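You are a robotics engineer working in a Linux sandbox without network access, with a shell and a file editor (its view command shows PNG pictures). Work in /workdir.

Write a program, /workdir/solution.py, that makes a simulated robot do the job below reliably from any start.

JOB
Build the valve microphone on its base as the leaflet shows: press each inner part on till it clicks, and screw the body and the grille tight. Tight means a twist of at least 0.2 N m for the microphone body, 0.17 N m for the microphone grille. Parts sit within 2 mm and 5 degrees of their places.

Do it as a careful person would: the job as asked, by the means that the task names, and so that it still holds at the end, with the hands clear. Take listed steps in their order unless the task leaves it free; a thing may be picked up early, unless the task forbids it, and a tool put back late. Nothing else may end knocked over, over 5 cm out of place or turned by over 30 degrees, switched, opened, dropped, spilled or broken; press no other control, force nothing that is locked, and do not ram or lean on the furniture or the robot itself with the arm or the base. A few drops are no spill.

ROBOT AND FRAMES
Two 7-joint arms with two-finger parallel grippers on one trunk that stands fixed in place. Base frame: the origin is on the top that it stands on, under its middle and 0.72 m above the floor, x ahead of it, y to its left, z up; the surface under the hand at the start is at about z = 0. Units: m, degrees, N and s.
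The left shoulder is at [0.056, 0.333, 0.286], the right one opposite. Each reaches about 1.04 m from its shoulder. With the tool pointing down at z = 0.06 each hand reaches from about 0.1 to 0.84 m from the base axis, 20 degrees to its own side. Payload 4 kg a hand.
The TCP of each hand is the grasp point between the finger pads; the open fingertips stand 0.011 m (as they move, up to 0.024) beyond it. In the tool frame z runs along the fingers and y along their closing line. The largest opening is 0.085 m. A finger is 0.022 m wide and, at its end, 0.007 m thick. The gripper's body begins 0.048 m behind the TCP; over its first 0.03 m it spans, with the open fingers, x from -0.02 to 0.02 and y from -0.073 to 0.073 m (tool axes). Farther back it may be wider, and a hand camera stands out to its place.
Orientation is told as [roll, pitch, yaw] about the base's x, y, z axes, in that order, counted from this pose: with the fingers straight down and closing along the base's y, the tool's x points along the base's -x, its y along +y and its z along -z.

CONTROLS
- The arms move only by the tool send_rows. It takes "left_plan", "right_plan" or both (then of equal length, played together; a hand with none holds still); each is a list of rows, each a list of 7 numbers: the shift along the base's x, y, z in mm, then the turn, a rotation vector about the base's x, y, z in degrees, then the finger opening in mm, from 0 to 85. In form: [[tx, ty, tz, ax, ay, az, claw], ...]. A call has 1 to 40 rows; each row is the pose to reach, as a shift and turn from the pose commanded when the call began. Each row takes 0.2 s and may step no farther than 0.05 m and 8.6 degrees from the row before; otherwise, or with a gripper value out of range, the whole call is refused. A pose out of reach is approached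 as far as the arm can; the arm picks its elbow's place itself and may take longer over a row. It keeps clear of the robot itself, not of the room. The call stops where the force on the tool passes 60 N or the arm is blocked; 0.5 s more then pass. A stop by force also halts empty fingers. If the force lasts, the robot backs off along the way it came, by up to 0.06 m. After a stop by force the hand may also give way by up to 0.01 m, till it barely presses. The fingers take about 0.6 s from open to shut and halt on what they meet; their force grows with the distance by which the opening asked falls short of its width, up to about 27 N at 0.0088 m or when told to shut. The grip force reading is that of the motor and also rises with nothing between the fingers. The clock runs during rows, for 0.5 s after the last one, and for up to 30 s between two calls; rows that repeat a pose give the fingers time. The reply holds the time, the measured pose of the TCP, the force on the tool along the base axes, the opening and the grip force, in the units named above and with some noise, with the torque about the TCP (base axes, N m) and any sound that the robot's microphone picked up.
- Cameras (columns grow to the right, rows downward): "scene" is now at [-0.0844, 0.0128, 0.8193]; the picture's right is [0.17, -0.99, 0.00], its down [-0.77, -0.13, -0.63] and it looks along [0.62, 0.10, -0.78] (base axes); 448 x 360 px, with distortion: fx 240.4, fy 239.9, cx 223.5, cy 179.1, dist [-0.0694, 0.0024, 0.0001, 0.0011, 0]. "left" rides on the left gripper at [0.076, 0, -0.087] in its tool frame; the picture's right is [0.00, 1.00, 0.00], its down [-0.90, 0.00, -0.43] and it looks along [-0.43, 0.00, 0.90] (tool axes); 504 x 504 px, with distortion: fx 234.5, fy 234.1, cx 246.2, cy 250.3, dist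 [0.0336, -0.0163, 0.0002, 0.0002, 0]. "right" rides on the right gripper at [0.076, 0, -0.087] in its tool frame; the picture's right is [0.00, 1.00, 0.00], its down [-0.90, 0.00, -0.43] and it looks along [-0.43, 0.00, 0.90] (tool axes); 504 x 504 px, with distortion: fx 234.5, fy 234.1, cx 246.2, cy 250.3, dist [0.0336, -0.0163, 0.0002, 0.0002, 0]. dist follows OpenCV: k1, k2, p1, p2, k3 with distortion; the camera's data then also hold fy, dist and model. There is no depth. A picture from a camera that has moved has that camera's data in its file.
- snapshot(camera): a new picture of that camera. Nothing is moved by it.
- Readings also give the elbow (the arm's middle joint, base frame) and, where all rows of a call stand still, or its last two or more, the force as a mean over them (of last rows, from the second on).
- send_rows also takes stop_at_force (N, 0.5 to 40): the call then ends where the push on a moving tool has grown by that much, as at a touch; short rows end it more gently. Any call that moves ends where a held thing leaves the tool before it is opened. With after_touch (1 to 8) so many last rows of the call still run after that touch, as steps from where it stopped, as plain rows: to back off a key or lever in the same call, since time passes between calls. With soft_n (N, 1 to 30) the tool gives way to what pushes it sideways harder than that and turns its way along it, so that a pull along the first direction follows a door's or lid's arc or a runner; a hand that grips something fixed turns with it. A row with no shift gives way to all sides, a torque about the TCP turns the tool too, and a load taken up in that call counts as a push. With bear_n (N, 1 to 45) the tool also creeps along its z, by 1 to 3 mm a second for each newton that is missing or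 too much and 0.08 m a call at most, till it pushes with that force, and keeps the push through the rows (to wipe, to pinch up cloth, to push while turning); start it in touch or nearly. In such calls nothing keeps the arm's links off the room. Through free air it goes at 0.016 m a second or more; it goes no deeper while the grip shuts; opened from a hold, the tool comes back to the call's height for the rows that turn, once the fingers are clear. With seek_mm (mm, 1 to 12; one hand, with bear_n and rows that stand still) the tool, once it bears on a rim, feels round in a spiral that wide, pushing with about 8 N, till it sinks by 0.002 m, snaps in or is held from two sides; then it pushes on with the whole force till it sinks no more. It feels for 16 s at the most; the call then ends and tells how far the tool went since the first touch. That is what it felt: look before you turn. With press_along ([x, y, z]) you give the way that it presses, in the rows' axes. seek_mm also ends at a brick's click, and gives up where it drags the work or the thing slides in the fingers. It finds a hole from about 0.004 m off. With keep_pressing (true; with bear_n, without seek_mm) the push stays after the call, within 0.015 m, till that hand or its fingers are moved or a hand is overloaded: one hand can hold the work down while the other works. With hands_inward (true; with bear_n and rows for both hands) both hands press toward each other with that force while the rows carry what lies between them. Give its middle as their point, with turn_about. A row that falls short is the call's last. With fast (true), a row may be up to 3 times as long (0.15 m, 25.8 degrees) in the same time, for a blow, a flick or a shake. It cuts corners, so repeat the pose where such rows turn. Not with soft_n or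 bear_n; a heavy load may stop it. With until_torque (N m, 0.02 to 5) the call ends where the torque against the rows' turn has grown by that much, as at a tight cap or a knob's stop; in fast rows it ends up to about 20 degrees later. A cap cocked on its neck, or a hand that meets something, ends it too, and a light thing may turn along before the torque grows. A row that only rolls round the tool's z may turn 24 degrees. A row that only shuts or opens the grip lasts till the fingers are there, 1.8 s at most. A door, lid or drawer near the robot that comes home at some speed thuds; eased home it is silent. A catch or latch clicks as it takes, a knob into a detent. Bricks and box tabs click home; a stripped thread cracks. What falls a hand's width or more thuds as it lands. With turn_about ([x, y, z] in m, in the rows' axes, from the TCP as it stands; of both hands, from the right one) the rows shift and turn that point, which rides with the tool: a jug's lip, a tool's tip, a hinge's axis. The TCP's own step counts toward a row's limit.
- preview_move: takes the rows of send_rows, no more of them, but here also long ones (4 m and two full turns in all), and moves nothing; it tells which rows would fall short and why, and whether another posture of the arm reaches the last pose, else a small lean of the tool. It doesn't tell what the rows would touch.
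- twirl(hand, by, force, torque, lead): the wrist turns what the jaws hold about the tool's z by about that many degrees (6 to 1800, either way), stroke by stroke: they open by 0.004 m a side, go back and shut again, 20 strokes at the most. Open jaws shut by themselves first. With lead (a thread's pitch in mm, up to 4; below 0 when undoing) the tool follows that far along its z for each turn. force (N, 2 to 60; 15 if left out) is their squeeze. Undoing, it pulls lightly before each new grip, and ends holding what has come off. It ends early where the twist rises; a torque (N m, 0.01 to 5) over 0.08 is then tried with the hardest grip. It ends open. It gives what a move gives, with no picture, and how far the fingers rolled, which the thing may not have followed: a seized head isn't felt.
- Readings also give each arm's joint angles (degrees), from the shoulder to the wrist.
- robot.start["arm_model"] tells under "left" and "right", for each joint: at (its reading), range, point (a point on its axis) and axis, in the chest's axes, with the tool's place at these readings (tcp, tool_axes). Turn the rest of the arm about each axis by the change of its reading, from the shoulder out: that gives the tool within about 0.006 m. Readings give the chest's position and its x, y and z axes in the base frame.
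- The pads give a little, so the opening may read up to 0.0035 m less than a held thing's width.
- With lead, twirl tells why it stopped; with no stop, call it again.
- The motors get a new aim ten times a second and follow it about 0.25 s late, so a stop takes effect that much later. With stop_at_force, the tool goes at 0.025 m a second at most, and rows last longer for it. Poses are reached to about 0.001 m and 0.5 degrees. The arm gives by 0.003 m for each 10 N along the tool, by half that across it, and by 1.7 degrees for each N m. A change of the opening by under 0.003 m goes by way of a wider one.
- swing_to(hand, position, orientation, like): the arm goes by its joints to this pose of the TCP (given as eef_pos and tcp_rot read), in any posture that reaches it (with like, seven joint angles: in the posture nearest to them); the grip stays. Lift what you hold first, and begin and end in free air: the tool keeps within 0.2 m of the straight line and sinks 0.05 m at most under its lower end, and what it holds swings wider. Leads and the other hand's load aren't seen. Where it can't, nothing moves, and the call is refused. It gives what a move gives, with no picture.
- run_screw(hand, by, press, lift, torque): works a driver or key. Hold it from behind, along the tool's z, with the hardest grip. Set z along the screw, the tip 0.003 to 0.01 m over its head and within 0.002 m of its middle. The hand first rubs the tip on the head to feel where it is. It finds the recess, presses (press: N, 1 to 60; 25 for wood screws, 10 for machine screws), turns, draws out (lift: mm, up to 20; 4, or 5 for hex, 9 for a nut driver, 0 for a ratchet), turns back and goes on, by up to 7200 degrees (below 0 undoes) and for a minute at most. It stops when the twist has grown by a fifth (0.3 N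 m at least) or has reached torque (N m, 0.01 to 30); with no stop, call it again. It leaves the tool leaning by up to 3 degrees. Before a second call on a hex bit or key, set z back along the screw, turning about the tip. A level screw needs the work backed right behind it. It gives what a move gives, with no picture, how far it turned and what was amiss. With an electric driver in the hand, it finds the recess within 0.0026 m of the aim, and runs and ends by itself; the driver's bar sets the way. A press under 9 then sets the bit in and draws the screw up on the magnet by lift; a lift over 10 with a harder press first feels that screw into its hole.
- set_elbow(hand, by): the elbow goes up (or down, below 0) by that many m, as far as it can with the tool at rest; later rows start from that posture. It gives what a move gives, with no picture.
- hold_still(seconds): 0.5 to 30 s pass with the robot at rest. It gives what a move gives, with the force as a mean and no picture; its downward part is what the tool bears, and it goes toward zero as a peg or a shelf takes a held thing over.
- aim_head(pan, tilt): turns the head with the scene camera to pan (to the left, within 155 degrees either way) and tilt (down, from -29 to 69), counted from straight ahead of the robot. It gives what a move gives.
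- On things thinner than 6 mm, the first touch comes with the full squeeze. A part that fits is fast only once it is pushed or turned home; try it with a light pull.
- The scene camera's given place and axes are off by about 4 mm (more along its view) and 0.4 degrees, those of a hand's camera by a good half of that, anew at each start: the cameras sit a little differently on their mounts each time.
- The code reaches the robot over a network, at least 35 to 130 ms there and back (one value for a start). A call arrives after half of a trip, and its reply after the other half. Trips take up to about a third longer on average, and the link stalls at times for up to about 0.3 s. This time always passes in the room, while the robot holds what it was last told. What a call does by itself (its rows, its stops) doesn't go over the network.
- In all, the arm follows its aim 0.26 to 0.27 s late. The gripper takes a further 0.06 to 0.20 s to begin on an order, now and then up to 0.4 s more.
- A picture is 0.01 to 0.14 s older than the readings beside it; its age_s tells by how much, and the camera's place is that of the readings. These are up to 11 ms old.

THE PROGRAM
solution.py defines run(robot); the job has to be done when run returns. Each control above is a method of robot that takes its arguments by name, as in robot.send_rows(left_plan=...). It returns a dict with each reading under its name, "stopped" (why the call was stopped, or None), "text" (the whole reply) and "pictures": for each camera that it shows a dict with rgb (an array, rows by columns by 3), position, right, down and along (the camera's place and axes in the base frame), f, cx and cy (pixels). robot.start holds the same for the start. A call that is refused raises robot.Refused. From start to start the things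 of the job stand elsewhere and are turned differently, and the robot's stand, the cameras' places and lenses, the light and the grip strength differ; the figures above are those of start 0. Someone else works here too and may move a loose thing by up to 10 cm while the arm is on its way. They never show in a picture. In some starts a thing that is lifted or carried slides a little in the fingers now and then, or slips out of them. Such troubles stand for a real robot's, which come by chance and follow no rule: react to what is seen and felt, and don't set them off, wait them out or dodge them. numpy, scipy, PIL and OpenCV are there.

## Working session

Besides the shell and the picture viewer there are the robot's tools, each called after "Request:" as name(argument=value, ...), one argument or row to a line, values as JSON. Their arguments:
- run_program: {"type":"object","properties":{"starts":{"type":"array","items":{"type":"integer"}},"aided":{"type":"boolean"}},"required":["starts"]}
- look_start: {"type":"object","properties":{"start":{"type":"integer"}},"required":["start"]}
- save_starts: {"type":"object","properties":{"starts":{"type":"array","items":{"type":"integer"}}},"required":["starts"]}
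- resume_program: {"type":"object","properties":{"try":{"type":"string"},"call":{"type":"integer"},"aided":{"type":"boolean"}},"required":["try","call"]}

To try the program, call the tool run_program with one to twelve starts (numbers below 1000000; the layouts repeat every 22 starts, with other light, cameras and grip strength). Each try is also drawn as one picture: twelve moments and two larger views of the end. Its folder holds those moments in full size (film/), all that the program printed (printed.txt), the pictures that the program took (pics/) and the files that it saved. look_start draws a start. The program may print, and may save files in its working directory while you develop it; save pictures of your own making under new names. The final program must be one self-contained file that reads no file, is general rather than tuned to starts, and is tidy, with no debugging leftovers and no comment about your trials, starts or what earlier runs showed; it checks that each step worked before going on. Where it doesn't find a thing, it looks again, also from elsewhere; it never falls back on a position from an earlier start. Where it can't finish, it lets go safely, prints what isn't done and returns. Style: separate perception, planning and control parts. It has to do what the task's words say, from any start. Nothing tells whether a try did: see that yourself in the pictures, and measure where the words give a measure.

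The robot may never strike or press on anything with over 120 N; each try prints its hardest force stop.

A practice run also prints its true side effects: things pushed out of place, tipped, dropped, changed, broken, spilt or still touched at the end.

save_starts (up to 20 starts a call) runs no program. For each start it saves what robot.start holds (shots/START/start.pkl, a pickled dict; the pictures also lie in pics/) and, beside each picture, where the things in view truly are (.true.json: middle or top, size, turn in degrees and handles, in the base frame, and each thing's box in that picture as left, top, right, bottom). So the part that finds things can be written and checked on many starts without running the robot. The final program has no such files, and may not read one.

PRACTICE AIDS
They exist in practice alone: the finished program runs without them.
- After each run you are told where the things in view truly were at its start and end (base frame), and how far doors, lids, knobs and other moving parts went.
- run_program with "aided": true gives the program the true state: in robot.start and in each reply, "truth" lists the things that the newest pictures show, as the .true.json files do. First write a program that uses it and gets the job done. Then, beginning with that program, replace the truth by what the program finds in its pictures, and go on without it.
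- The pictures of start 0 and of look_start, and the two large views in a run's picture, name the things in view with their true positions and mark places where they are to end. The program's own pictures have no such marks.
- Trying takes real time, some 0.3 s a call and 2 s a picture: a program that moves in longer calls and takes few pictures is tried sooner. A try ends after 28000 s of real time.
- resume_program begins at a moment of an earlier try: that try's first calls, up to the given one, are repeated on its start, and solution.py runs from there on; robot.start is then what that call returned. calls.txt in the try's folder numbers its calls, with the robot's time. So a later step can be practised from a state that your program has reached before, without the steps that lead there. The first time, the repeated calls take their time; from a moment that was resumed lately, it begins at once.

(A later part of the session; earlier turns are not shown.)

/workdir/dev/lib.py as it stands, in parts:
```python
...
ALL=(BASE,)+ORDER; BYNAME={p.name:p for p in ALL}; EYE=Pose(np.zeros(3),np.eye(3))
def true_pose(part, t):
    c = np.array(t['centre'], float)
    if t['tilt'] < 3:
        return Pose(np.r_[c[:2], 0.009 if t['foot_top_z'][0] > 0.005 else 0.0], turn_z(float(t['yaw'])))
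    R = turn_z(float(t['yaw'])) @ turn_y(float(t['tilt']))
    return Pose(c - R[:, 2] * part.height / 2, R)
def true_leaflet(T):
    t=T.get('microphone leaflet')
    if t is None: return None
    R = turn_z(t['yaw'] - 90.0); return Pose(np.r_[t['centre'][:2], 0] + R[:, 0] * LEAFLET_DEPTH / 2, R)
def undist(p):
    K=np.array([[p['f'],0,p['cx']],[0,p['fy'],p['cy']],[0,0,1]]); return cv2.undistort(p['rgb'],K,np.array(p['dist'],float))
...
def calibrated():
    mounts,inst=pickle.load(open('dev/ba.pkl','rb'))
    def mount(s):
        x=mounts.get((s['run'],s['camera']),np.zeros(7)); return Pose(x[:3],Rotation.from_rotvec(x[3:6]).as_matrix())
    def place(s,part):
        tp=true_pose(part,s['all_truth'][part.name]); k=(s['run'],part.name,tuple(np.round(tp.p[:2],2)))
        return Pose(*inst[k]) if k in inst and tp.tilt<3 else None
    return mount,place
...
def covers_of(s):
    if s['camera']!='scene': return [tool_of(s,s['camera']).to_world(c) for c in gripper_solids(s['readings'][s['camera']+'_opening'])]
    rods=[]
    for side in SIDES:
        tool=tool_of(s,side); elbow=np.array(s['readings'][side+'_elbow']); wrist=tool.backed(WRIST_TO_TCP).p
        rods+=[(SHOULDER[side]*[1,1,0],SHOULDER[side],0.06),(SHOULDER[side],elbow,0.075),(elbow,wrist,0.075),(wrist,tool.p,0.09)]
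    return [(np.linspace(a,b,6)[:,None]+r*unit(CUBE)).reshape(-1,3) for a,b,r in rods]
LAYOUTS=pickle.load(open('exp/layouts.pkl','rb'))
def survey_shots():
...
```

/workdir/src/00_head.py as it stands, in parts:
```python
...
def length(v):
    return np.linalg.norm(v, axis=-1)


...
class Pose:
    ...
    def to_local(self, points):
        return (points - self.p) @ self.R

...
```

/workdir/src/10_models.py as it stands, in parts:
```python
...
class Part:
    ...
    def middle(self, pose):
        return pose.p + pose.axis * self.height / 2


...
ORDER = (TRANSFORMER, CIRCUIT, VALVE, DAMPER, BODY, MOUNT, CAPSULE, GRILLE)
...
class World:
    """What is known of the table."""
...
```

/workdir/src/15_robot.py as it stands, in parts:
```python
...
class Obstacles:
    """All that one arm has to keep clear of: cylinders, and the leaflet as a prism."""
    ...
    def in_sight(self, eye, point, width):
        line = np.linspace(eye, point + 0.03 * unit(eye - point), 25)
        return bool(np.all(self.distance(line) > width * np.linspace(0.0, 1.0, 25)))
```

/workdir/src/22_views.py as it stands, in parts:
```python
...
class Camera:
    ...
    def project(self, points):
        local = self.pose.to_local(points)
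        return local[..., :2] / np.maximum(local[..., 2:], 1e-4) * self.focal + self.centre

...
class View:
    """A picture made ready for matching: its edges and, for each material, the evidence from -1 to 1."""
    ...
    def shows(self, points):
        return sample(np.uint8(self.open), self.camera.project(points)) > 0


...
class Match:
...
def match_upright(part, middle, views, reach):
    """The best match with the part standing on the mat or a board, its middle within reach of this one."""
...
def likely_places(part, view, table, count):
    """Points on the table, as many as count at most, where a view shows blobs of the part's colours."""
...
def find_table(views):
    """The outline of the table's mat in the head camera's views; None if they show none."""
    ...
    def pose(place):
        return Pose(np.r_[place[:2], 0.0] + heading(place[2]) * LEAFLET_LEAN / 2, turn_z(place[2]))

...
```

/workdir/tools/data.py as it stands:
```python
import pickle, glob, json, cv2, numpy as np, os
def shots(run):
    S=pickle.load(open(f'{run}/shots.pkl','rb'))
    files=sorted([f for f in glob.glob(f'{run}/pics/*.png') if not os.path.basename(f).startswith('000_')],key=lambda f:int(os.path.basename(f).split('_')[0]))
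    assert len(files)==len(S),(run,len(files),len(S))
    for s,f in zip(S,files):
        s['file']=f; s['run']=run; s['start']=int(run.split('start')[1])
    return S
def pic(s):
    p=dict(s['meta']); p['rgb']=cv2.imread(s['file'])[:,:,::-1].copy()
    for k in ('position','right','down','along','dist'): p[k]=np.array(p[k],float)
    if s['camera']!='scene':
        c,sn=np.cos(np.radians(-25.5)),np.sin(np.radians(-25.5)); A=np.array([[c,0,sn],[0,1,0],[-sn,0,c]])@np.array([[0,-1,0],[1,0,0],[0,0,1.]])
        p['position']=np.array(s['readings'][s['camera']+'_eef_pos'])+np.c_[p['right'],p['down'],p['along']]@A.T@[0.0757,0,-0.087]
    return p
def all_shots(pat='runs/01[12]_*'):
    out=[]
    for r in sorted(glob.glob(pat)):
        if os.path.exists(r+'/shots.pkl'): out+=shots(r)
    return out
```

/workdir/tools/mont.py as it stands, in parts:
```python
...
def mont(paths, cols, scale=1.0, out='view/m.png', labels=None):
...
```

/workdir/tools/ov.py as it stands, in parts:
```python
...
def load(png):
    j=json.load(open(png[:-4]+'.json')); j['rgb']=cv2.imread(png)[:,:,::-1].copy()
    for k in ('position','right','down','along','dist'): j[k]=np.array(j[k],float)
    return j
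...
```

View /workdir/view/m.png

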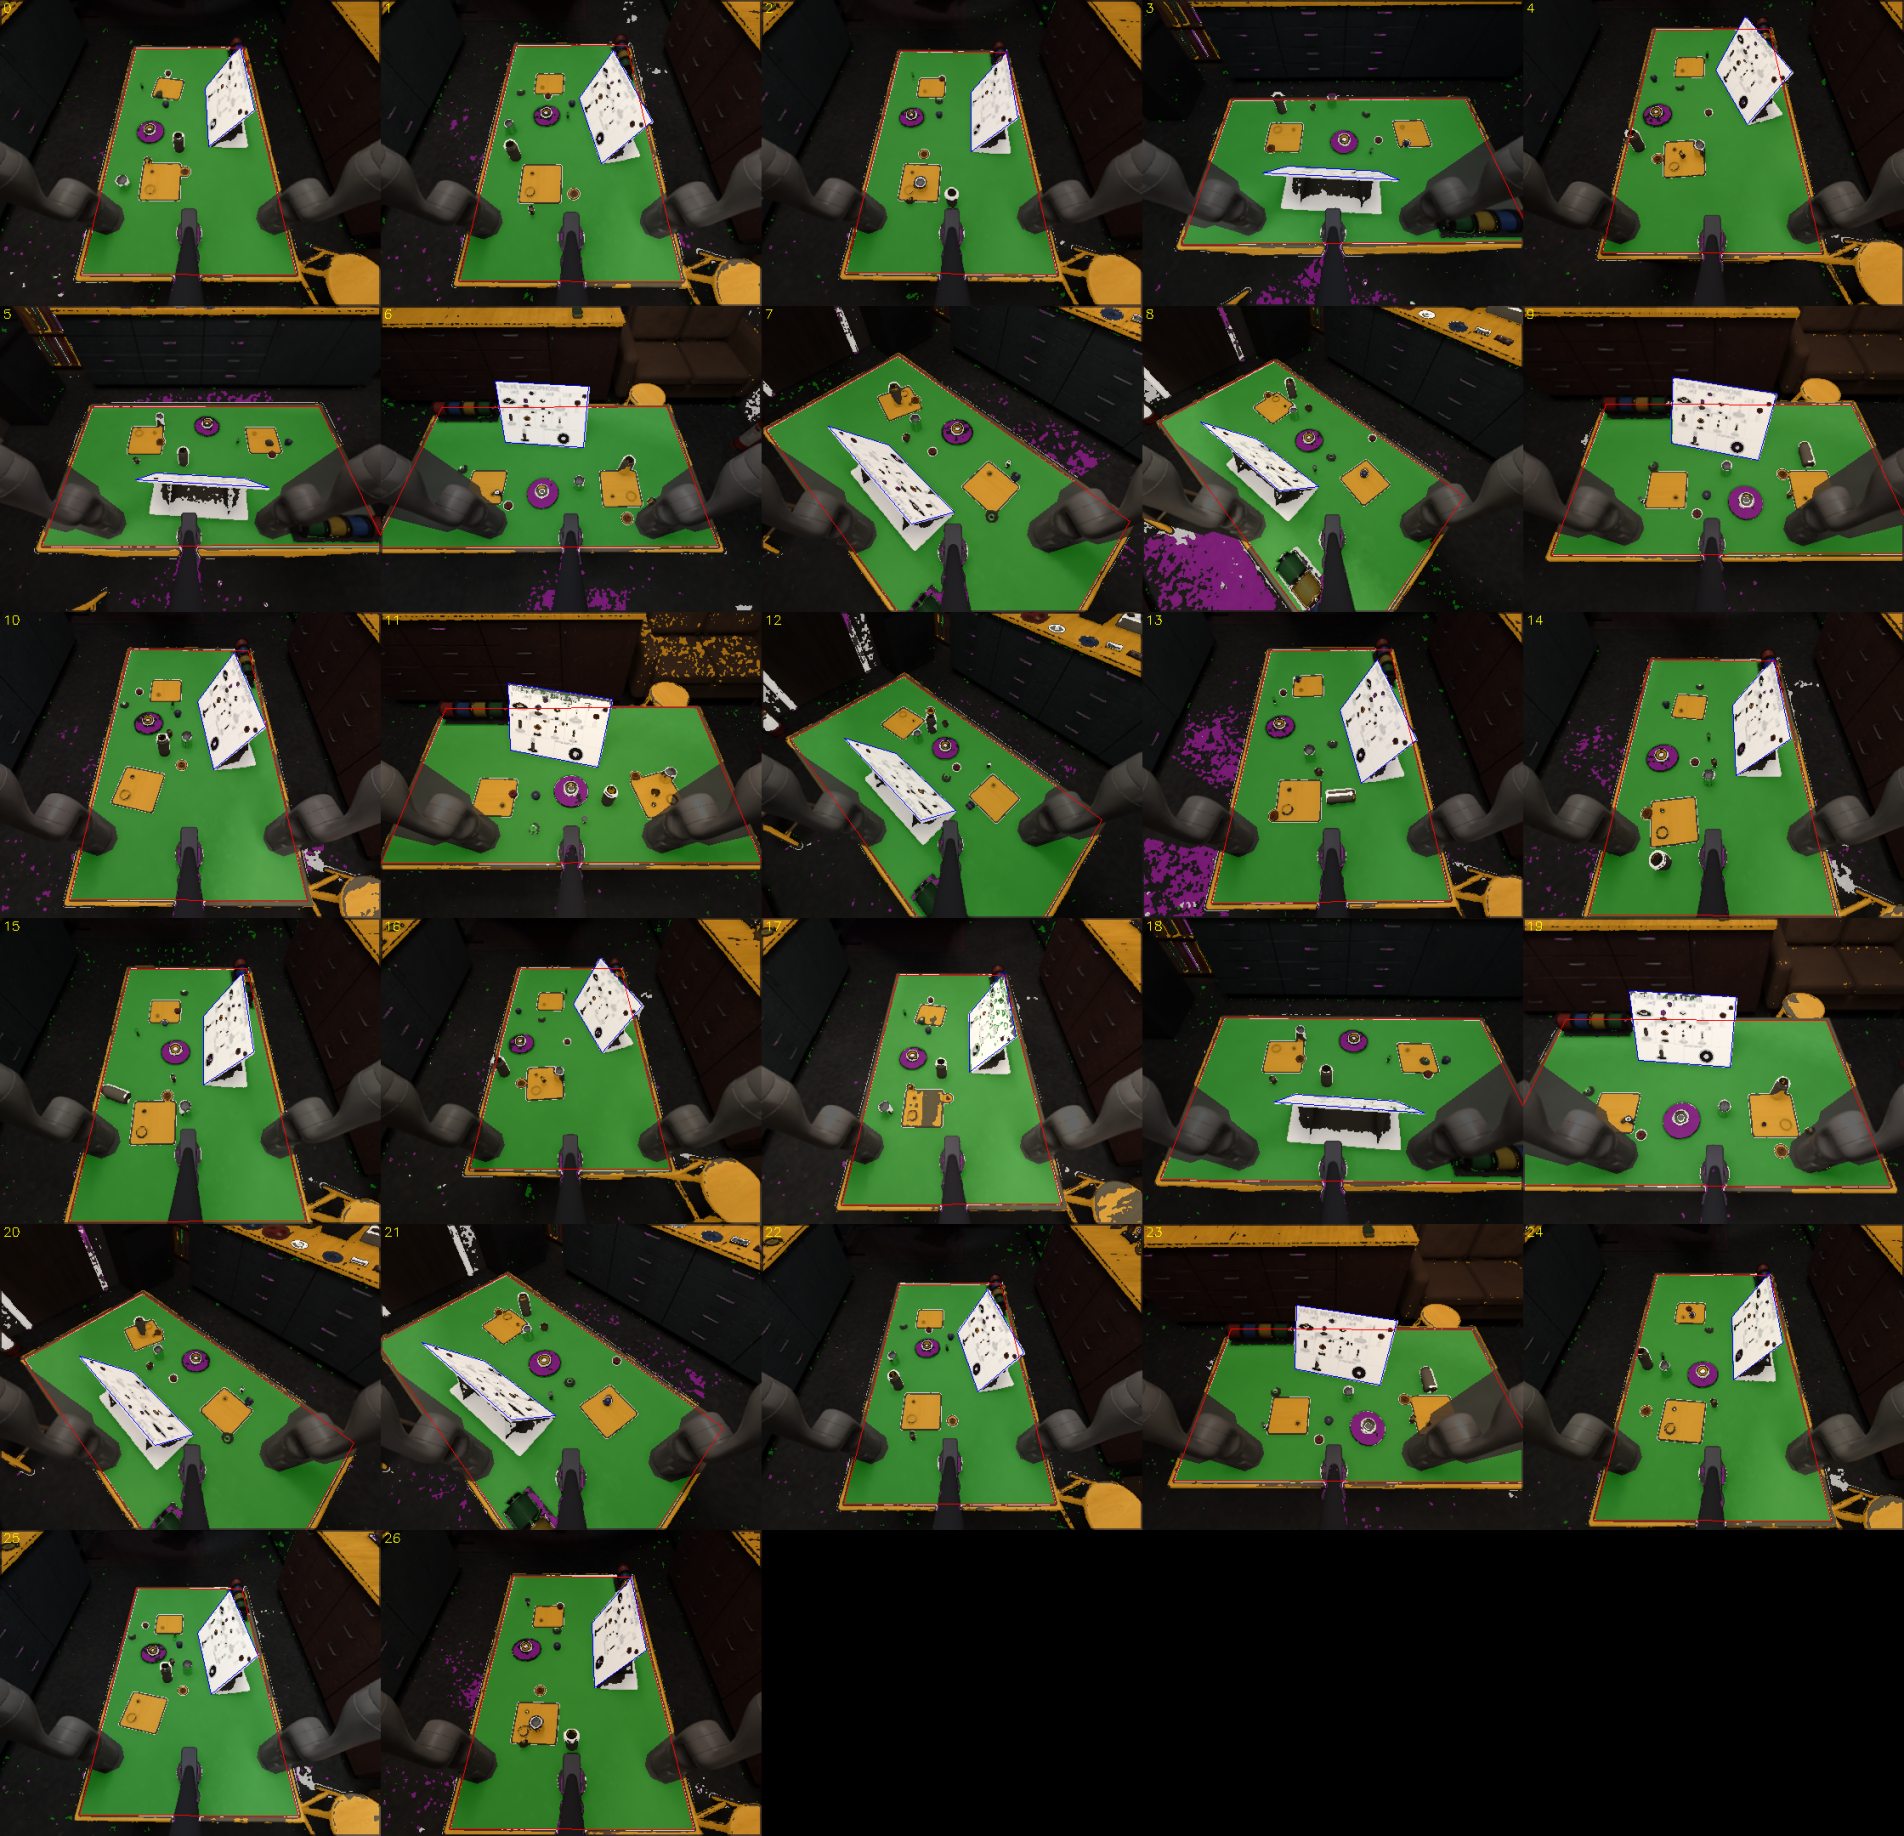

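```bash
cd /workdir && cat > dev/t10.py <<'E'
exec(open('/workdir/dev/lib.py').read())
half=int(sys.argv[1])
mount,place=calibrated()
S=all_shots()+survey_shots(); tables={}; out=[]
for s in S:
    if s['tag']=='scene': tables[s['run']]=find_table([View(pic(s),EYE,covers_of(s),[])])
c=[s for s in S if s['camera']!='scene' and (s['tag']=='survey' or s['tag']=='look microphone base')]
print(len(c))
for n,s in enumerate(c):
    if n%2!=half: continue
    try: p=pic(s) if s['tag']!='survey' else {**s['meta'],'rgb':cv2.imread(s['file'])[:,:,::-1].copy()}
    except Exception as e: print(e); continue
    v=View(p,mount(s),covers_of(s),[]); T={**LAYOUTS[s['start']%22],**s['all_truth']}
    w=World(leaflet=true_leaflet(T)); ob=Obstacles(w,s['camera']); eye=v.camera.pose.p
    truths={q:true_pose(q,T[q.name]) for q in ALL if q.name in T}
    for part in ORDER:
        t0=time.time(); cands=[q for q in likely_places(part,v,tables[s['run']],8) if ob.in_sight(eye,q,0.0)]
        rows=[]
        for q in cands:
            m=match_upright(part,q,[v],0.006+part.height/8)
            mid=part.middle(m.pose); near=min(truths,key=lambda o:length(o.middle(truths[o])-mid)-o.radius*(o is not part))
            d=length(near.middle(truths[near])-mid)
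            rows.append((near.name if d<near.radius+0.02 else None,m.score,length(q-eye),q))
        tp=truths.get(part); vis=None
        if tp is not None:
            mid=part.middle(tp); vis=(bool(v.shows(mid[None])[0] and v.camera.pose.to_local(mid)[2]>0 and ob.in_sight(eye,mid,part.radius)),length(mid-eye),tp.tilt,mid)
        out.append(dict(n=n,file=s['file'],tag=s['tag'],part=part.name,rows=rows,vis=vis,t=time.time()-t0,eye=eye))
pickle.dump(out,open(f'dev/t10_{half}.pkl','wb'))
E
(python3 dev/t10.py 0 & python3 dev/t10.py 1; wait) && cat > dev/t10b.py <<'E'
import pickle,numpy as np
np.set_printoptions(precision=2,suppress=True,linewidth=200)
O=pickle.load(open('dev/t10_0.pkl','rb'))+pickle.load(open('dev/t10_1.pkl','rb'))
for name in dict.fromkeys(o['part'] for o in O):
    L=[o for o in O if o['part']==name]; print(name,'time',round(np.mean([o['t'] for o in L]),2),'cands',round(np.mean([len(o['rows']) for o in L]),1))
    for lo,hi in ((0,.35),(.35,.5),(.5,.65),(.65,.8)):
        V=[o for o in L if o['vis'] and o['vis'][0] and lo<o['vis'][1]<hi and o['vis'][2]<3]
        sc=np.array([max([r[1] for r in o['rows'] if r[0]==name]+[0]) for o in V]); rk=[[r[0] for r in o['rows']].index(name) for o in V if name in [r[0] for r in o['rows']]]
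        F=np.sort([r[1] for o in L for r in o['rows'] if r[0] is None and lo<r[2]<hi])[::-1]
        X=sorted([(round(r[1],2),r[0].split()[-1]) for o in L for r in o['rows'] if r[0] not in (None,name) and lo<r[2]<hi])[::-1]
        if len(V): print('  ',lo,hi,'n',len(V),'missed',(sc==0).sum(),'true',np.percentile(sc[sc>0],[0,10,50]) if (sc>0).any() else '', 'maxrank',max(rk+[0]),'false',len(F),F[:3],X[:2])
    print('   tilted',np.array([max([r[1] for r in o['rows'] if r[0]==name]+[0]) for o in L if o['vis'] and o['vis'][0] and o['vis'][1]<0.65 and o['vis'][2]>=3]))
E
python3 dev/t10b.py
```

```text
158
158
output transformer time 0.18 cands 1.7
   0 0.35 n 10 missed 0 true [0.86 0.93 1.  ] maxrank 0 false 2 [0.33 0.26] [(0.27, 'base'), (0.26, 'base')]
   0.35 0.5 n 15 missed 0 true [0.88 0.9  0.99] maxrank 0 false 29 [0.48 0.46 0.46] [(0.49, 'base'), (0.47, 'grille')]
   0.5 0.65 n 24 missed 0 true [0.7  0.77 0.99] maxrank 0 false 48 [0.44 0.32 0.32] [(0.49, 'base'), (0.34, 'base')]
   0.65 0.8 n 4 missed 0 true [0.44 0.49 0.67] maxrank 0 false 60 [0.41 0.35 0.33] [(0.13, 'valve')]
   tilted [0.65 0.53 0.46 0.76 0.52 0.71 0.34 0.47 0.39 0.84 0.72 0.85]
round circuit board time 0.48 cands 4.7
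   0 0.35 n 8 missed 0 true [0.88 0.89 0.97] maxrank 0 false 8 [0.38 0.37 0.37] [(0.51, 'body'), (0.48, 'body')]
   0.35 0.5 n 18 missed 1 true [0.5  0.59 0.73] maxrank 5 false 92 [0.62 0.52 0.51] [(0.64, 'body'), (0.61, 'grille')]
   0.5 0.65 n 31 missed 0 true [0.23 0.47 0.73] maxrank 3 false 227 [0.62 0.61 0.56] [(0.55, 'base'), (0.54, 'base')]
   0.65 0.8 n 7 missed 0 true [0.68 0.68 0.69] maxrank 0 false 170 [0.45 0.43 0.41] [(0.54, 'base'), (0.52, 'grille')]
   tilted [0.55 0.28 0.57]
microphone valve time 0.4 cands 5.3
   0 0.35 n 13 missed 3 true [0.67 0.7  0.73] maxrank 6 false 51 [0.61 0.53 0.5 ] [(0.66, 'grille'), (0.51, 'board')]
   0.35 0.5 n 15 missed 6 true [0.4  0.6  0.71] maxrank 7 false 89 [0.98 0.76 0.75] [(0.87, 'mount'), (0.87, 'board')]
   0.5 0.65 n 22 missed 10 true [0.56 0.62 0.76] maxrank 6 false 188 [0.71 0.71 0.71] [(0.53, 'body'), (0.53, 'base')]
   0.65 0.8 n 5 missed 1 true [0.31 0.43 0.77] maxrank 3 false 83 [0.5  0.48 0.47] [(0.43, 'grille'), (0.42, 'grille')]
   tilted [0 0 0 0 0 0]
valve damper time 0.1 cands 0.8
   0 0.35 n 13 missed 0 true [0.74 1.18 1.29] maxrank 0 false 0 [] []
   0.35 0.5 n 13 missed 0 true [0.79 0.84 1.24] maxrank 0 false 7 [0.58 0.58 0.53] [(0.14, 'base')]
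   0.5 0.65 n 27 missed 0 true [0.75 1.01 1.25] maxrank 0 false 10 [0.54 0.52 0.51] []
   0.65 0.8 n 6 missed 0 true [0.68 0.75 0.84] maxrank 0 false 26 [0.5 0.5 0.5] []
   tilted [1.03 0.98]
microphone body time 0.19 cands 1.9
   0 0.35 n 10 missed 1 true [0.25 0.43 0.7 ] maxrank 1 false 2 [0.22 0.15] [(0.17, 'valve')]
   0.35 0.5 n 24 missed 1 true [0.57 0.62 0.88] maxrank 0 false 43 [0.44 0.35 0.35] [(0.27, 'grille'), (0.26, 'grille')]
   0.5 0.65 n 13 missed 1 true [0.51 0.6  0.93] maxrank 0 false 85 [0.41 0.4  0.38] [(0.32, 'grille'), (0.2, 'grille')]
   tilted [0.   0.56 0.   0.   0.  ]
capsule mount time 0.12 cands 1.0
   0 0.35 n 6 missed 0 true [1.08 1.09 1.17] maxrank 0 false 0 [] []
   0.35 0.5 n 18 missed 0 true [0.86 0.9  1.07] maxrank 0 false 7 [0.45 0.42 0.4 ] [(0.12, 'damper'), (0.1, 'damper')]
   0.5 0.65 n 22 missed 0 true [0.5  0.96 1.13] maxrank 0 false 45 [0.48 0.48 0.47] []
   0.65 0.8 n 3 missed 0 true [0.79 0.85 1.1 ] maxrank 0 false 29 [0.47 0.41 0.41] []
   tilted [0.8  0.76 0.5  0.59 0.88 0.95 0.9 ]
microphone capsule time 0.7 cands 4.1
   0 0.35 n 11 missed 0 true [0.59 0.81 0.92] maxrank 1 false 3 [0.53 0.49 0.08] [(0.51, 'body'), (0.43, 'base')]
   0.35 0.5 n 15 missed 1 true [0.56 0.65 0.74] maxrank 4 false 84 [1.04 1.01 1.01] [(0.69, 'body'), (0.68, 'body')]
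   0.5 0.65 n 29 missed 0 true [0.37 0.6  0.85] maxrank 3 false 187 [0.98 0.98 0.93] [(0.72, 'body'), (0.72, 'body')]
   0.65 0.8 n 1 missed 0 true [0.89 0.89 0.89] maxrank 0 false 131 [0.91 0.61 0.53] [(0.71, 'body'), (0.63, 'body')]
   tilted []
microphone grille time 0.4 cands 4.3
   0 0.35 n 12 missed 0 true [0.43 0.55 0.83] maxrank 1 false 37 [0.35 0.33 0.29] [(0.73, 'body'), (0.68, 'body')]
   0.35 0.5 n 29 missed 0 true [0.23 0.68 0.82] maxrank 1 false 69 [0.54 0.51 0.51] [(0.76, 'body'), (0.76, 'body')]
   0.5 0.65 n 15 missed 0 true [0.56 0.77 0.99] maxrank 1 false 145 [0.57 0.54 0.5 ] [(0.72, 'body'), (0.72, 'body')]
   0.65 0.8 n 1 missed 0 true [0.28 0.28 0.28] maxrank 0 false 93 [0.5  0.47 0.46] [(0.55, 'body'), (0.44, 'body')]
   tilted []
```

```bash
cd /workdir && cat > dev/t10c.py <<'E'
exec(open('/workdir/dev/lib.py').read())
mount,place=calibrated()
S=all_shots()+survey_shots(); byfile={s['file']:s for s in S}
O=pickle.load(open('dev/t10_0.pkl','rb'))+pickle.load(open('dev/t10_1.pkl','rb'))
def crop(o,q,txt):
    s=byfile[o['file']]; p=pic(s) if s['tag']!='survey' else {**s['meta'],'rgb':cv2.imread(s['file'])[:,:,::-1].copy()}
    v=View(p,mount(s),covers_of(s),[]); u=v.camera.project(q); k=2.5; size=160
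    M=np.array([[k,0,size/2-u[0]*k],[0,k,size/2-u[1]*k]]); im=cv2.warpAffine(np.ascontiguousarray(undist(p)[:,:,::-1]),M,(size,size),flags=cv2.INTER_CUBIC)
    cv2.circle(im,(size//2,size//2),2,(0,255,255),-1)
    cv2.putText(im,txt,(2,size-4),0,0.42,(0,255,255),1); return im
ims=[]
for name,n in (('microphone valve',12),('microphone capsule',12),('round circuit board',6),('valve damper',3),('microphone grille',3)):
    F=sorted([(r[1],i,r[3]) for i,o in enumerate(O) if o['part']==name for r in o['rows'] if r[0] is None and r[2]<0.65],key=lambda x:-x[0])[:n]
    ims+=[crop(O[i],q,'F %s %.2f'%(name.split()[-1],sc)) for sc,i,q in F]
for name in ('microphone valve','microphone body','round circuit board','microphone capsule','microphone grille'):
    for o in O:
        if o['part']==name and o['vis'] and o['vis'][0] and o['vis'][1]<0.65:
            sc=max([r[1] for r in o['rows'] if r[0]==name]+[0])
            if sc<0.5: ims.append(crop(o,o['vis'][3],'M %s %.2f d%.2f'%(name.split()[-1],sc,o['vis'][1])))
mont(ims,12,1.0,'view/m.png')
E
python3 dev/t10c.py
```

```text
(no output)
```

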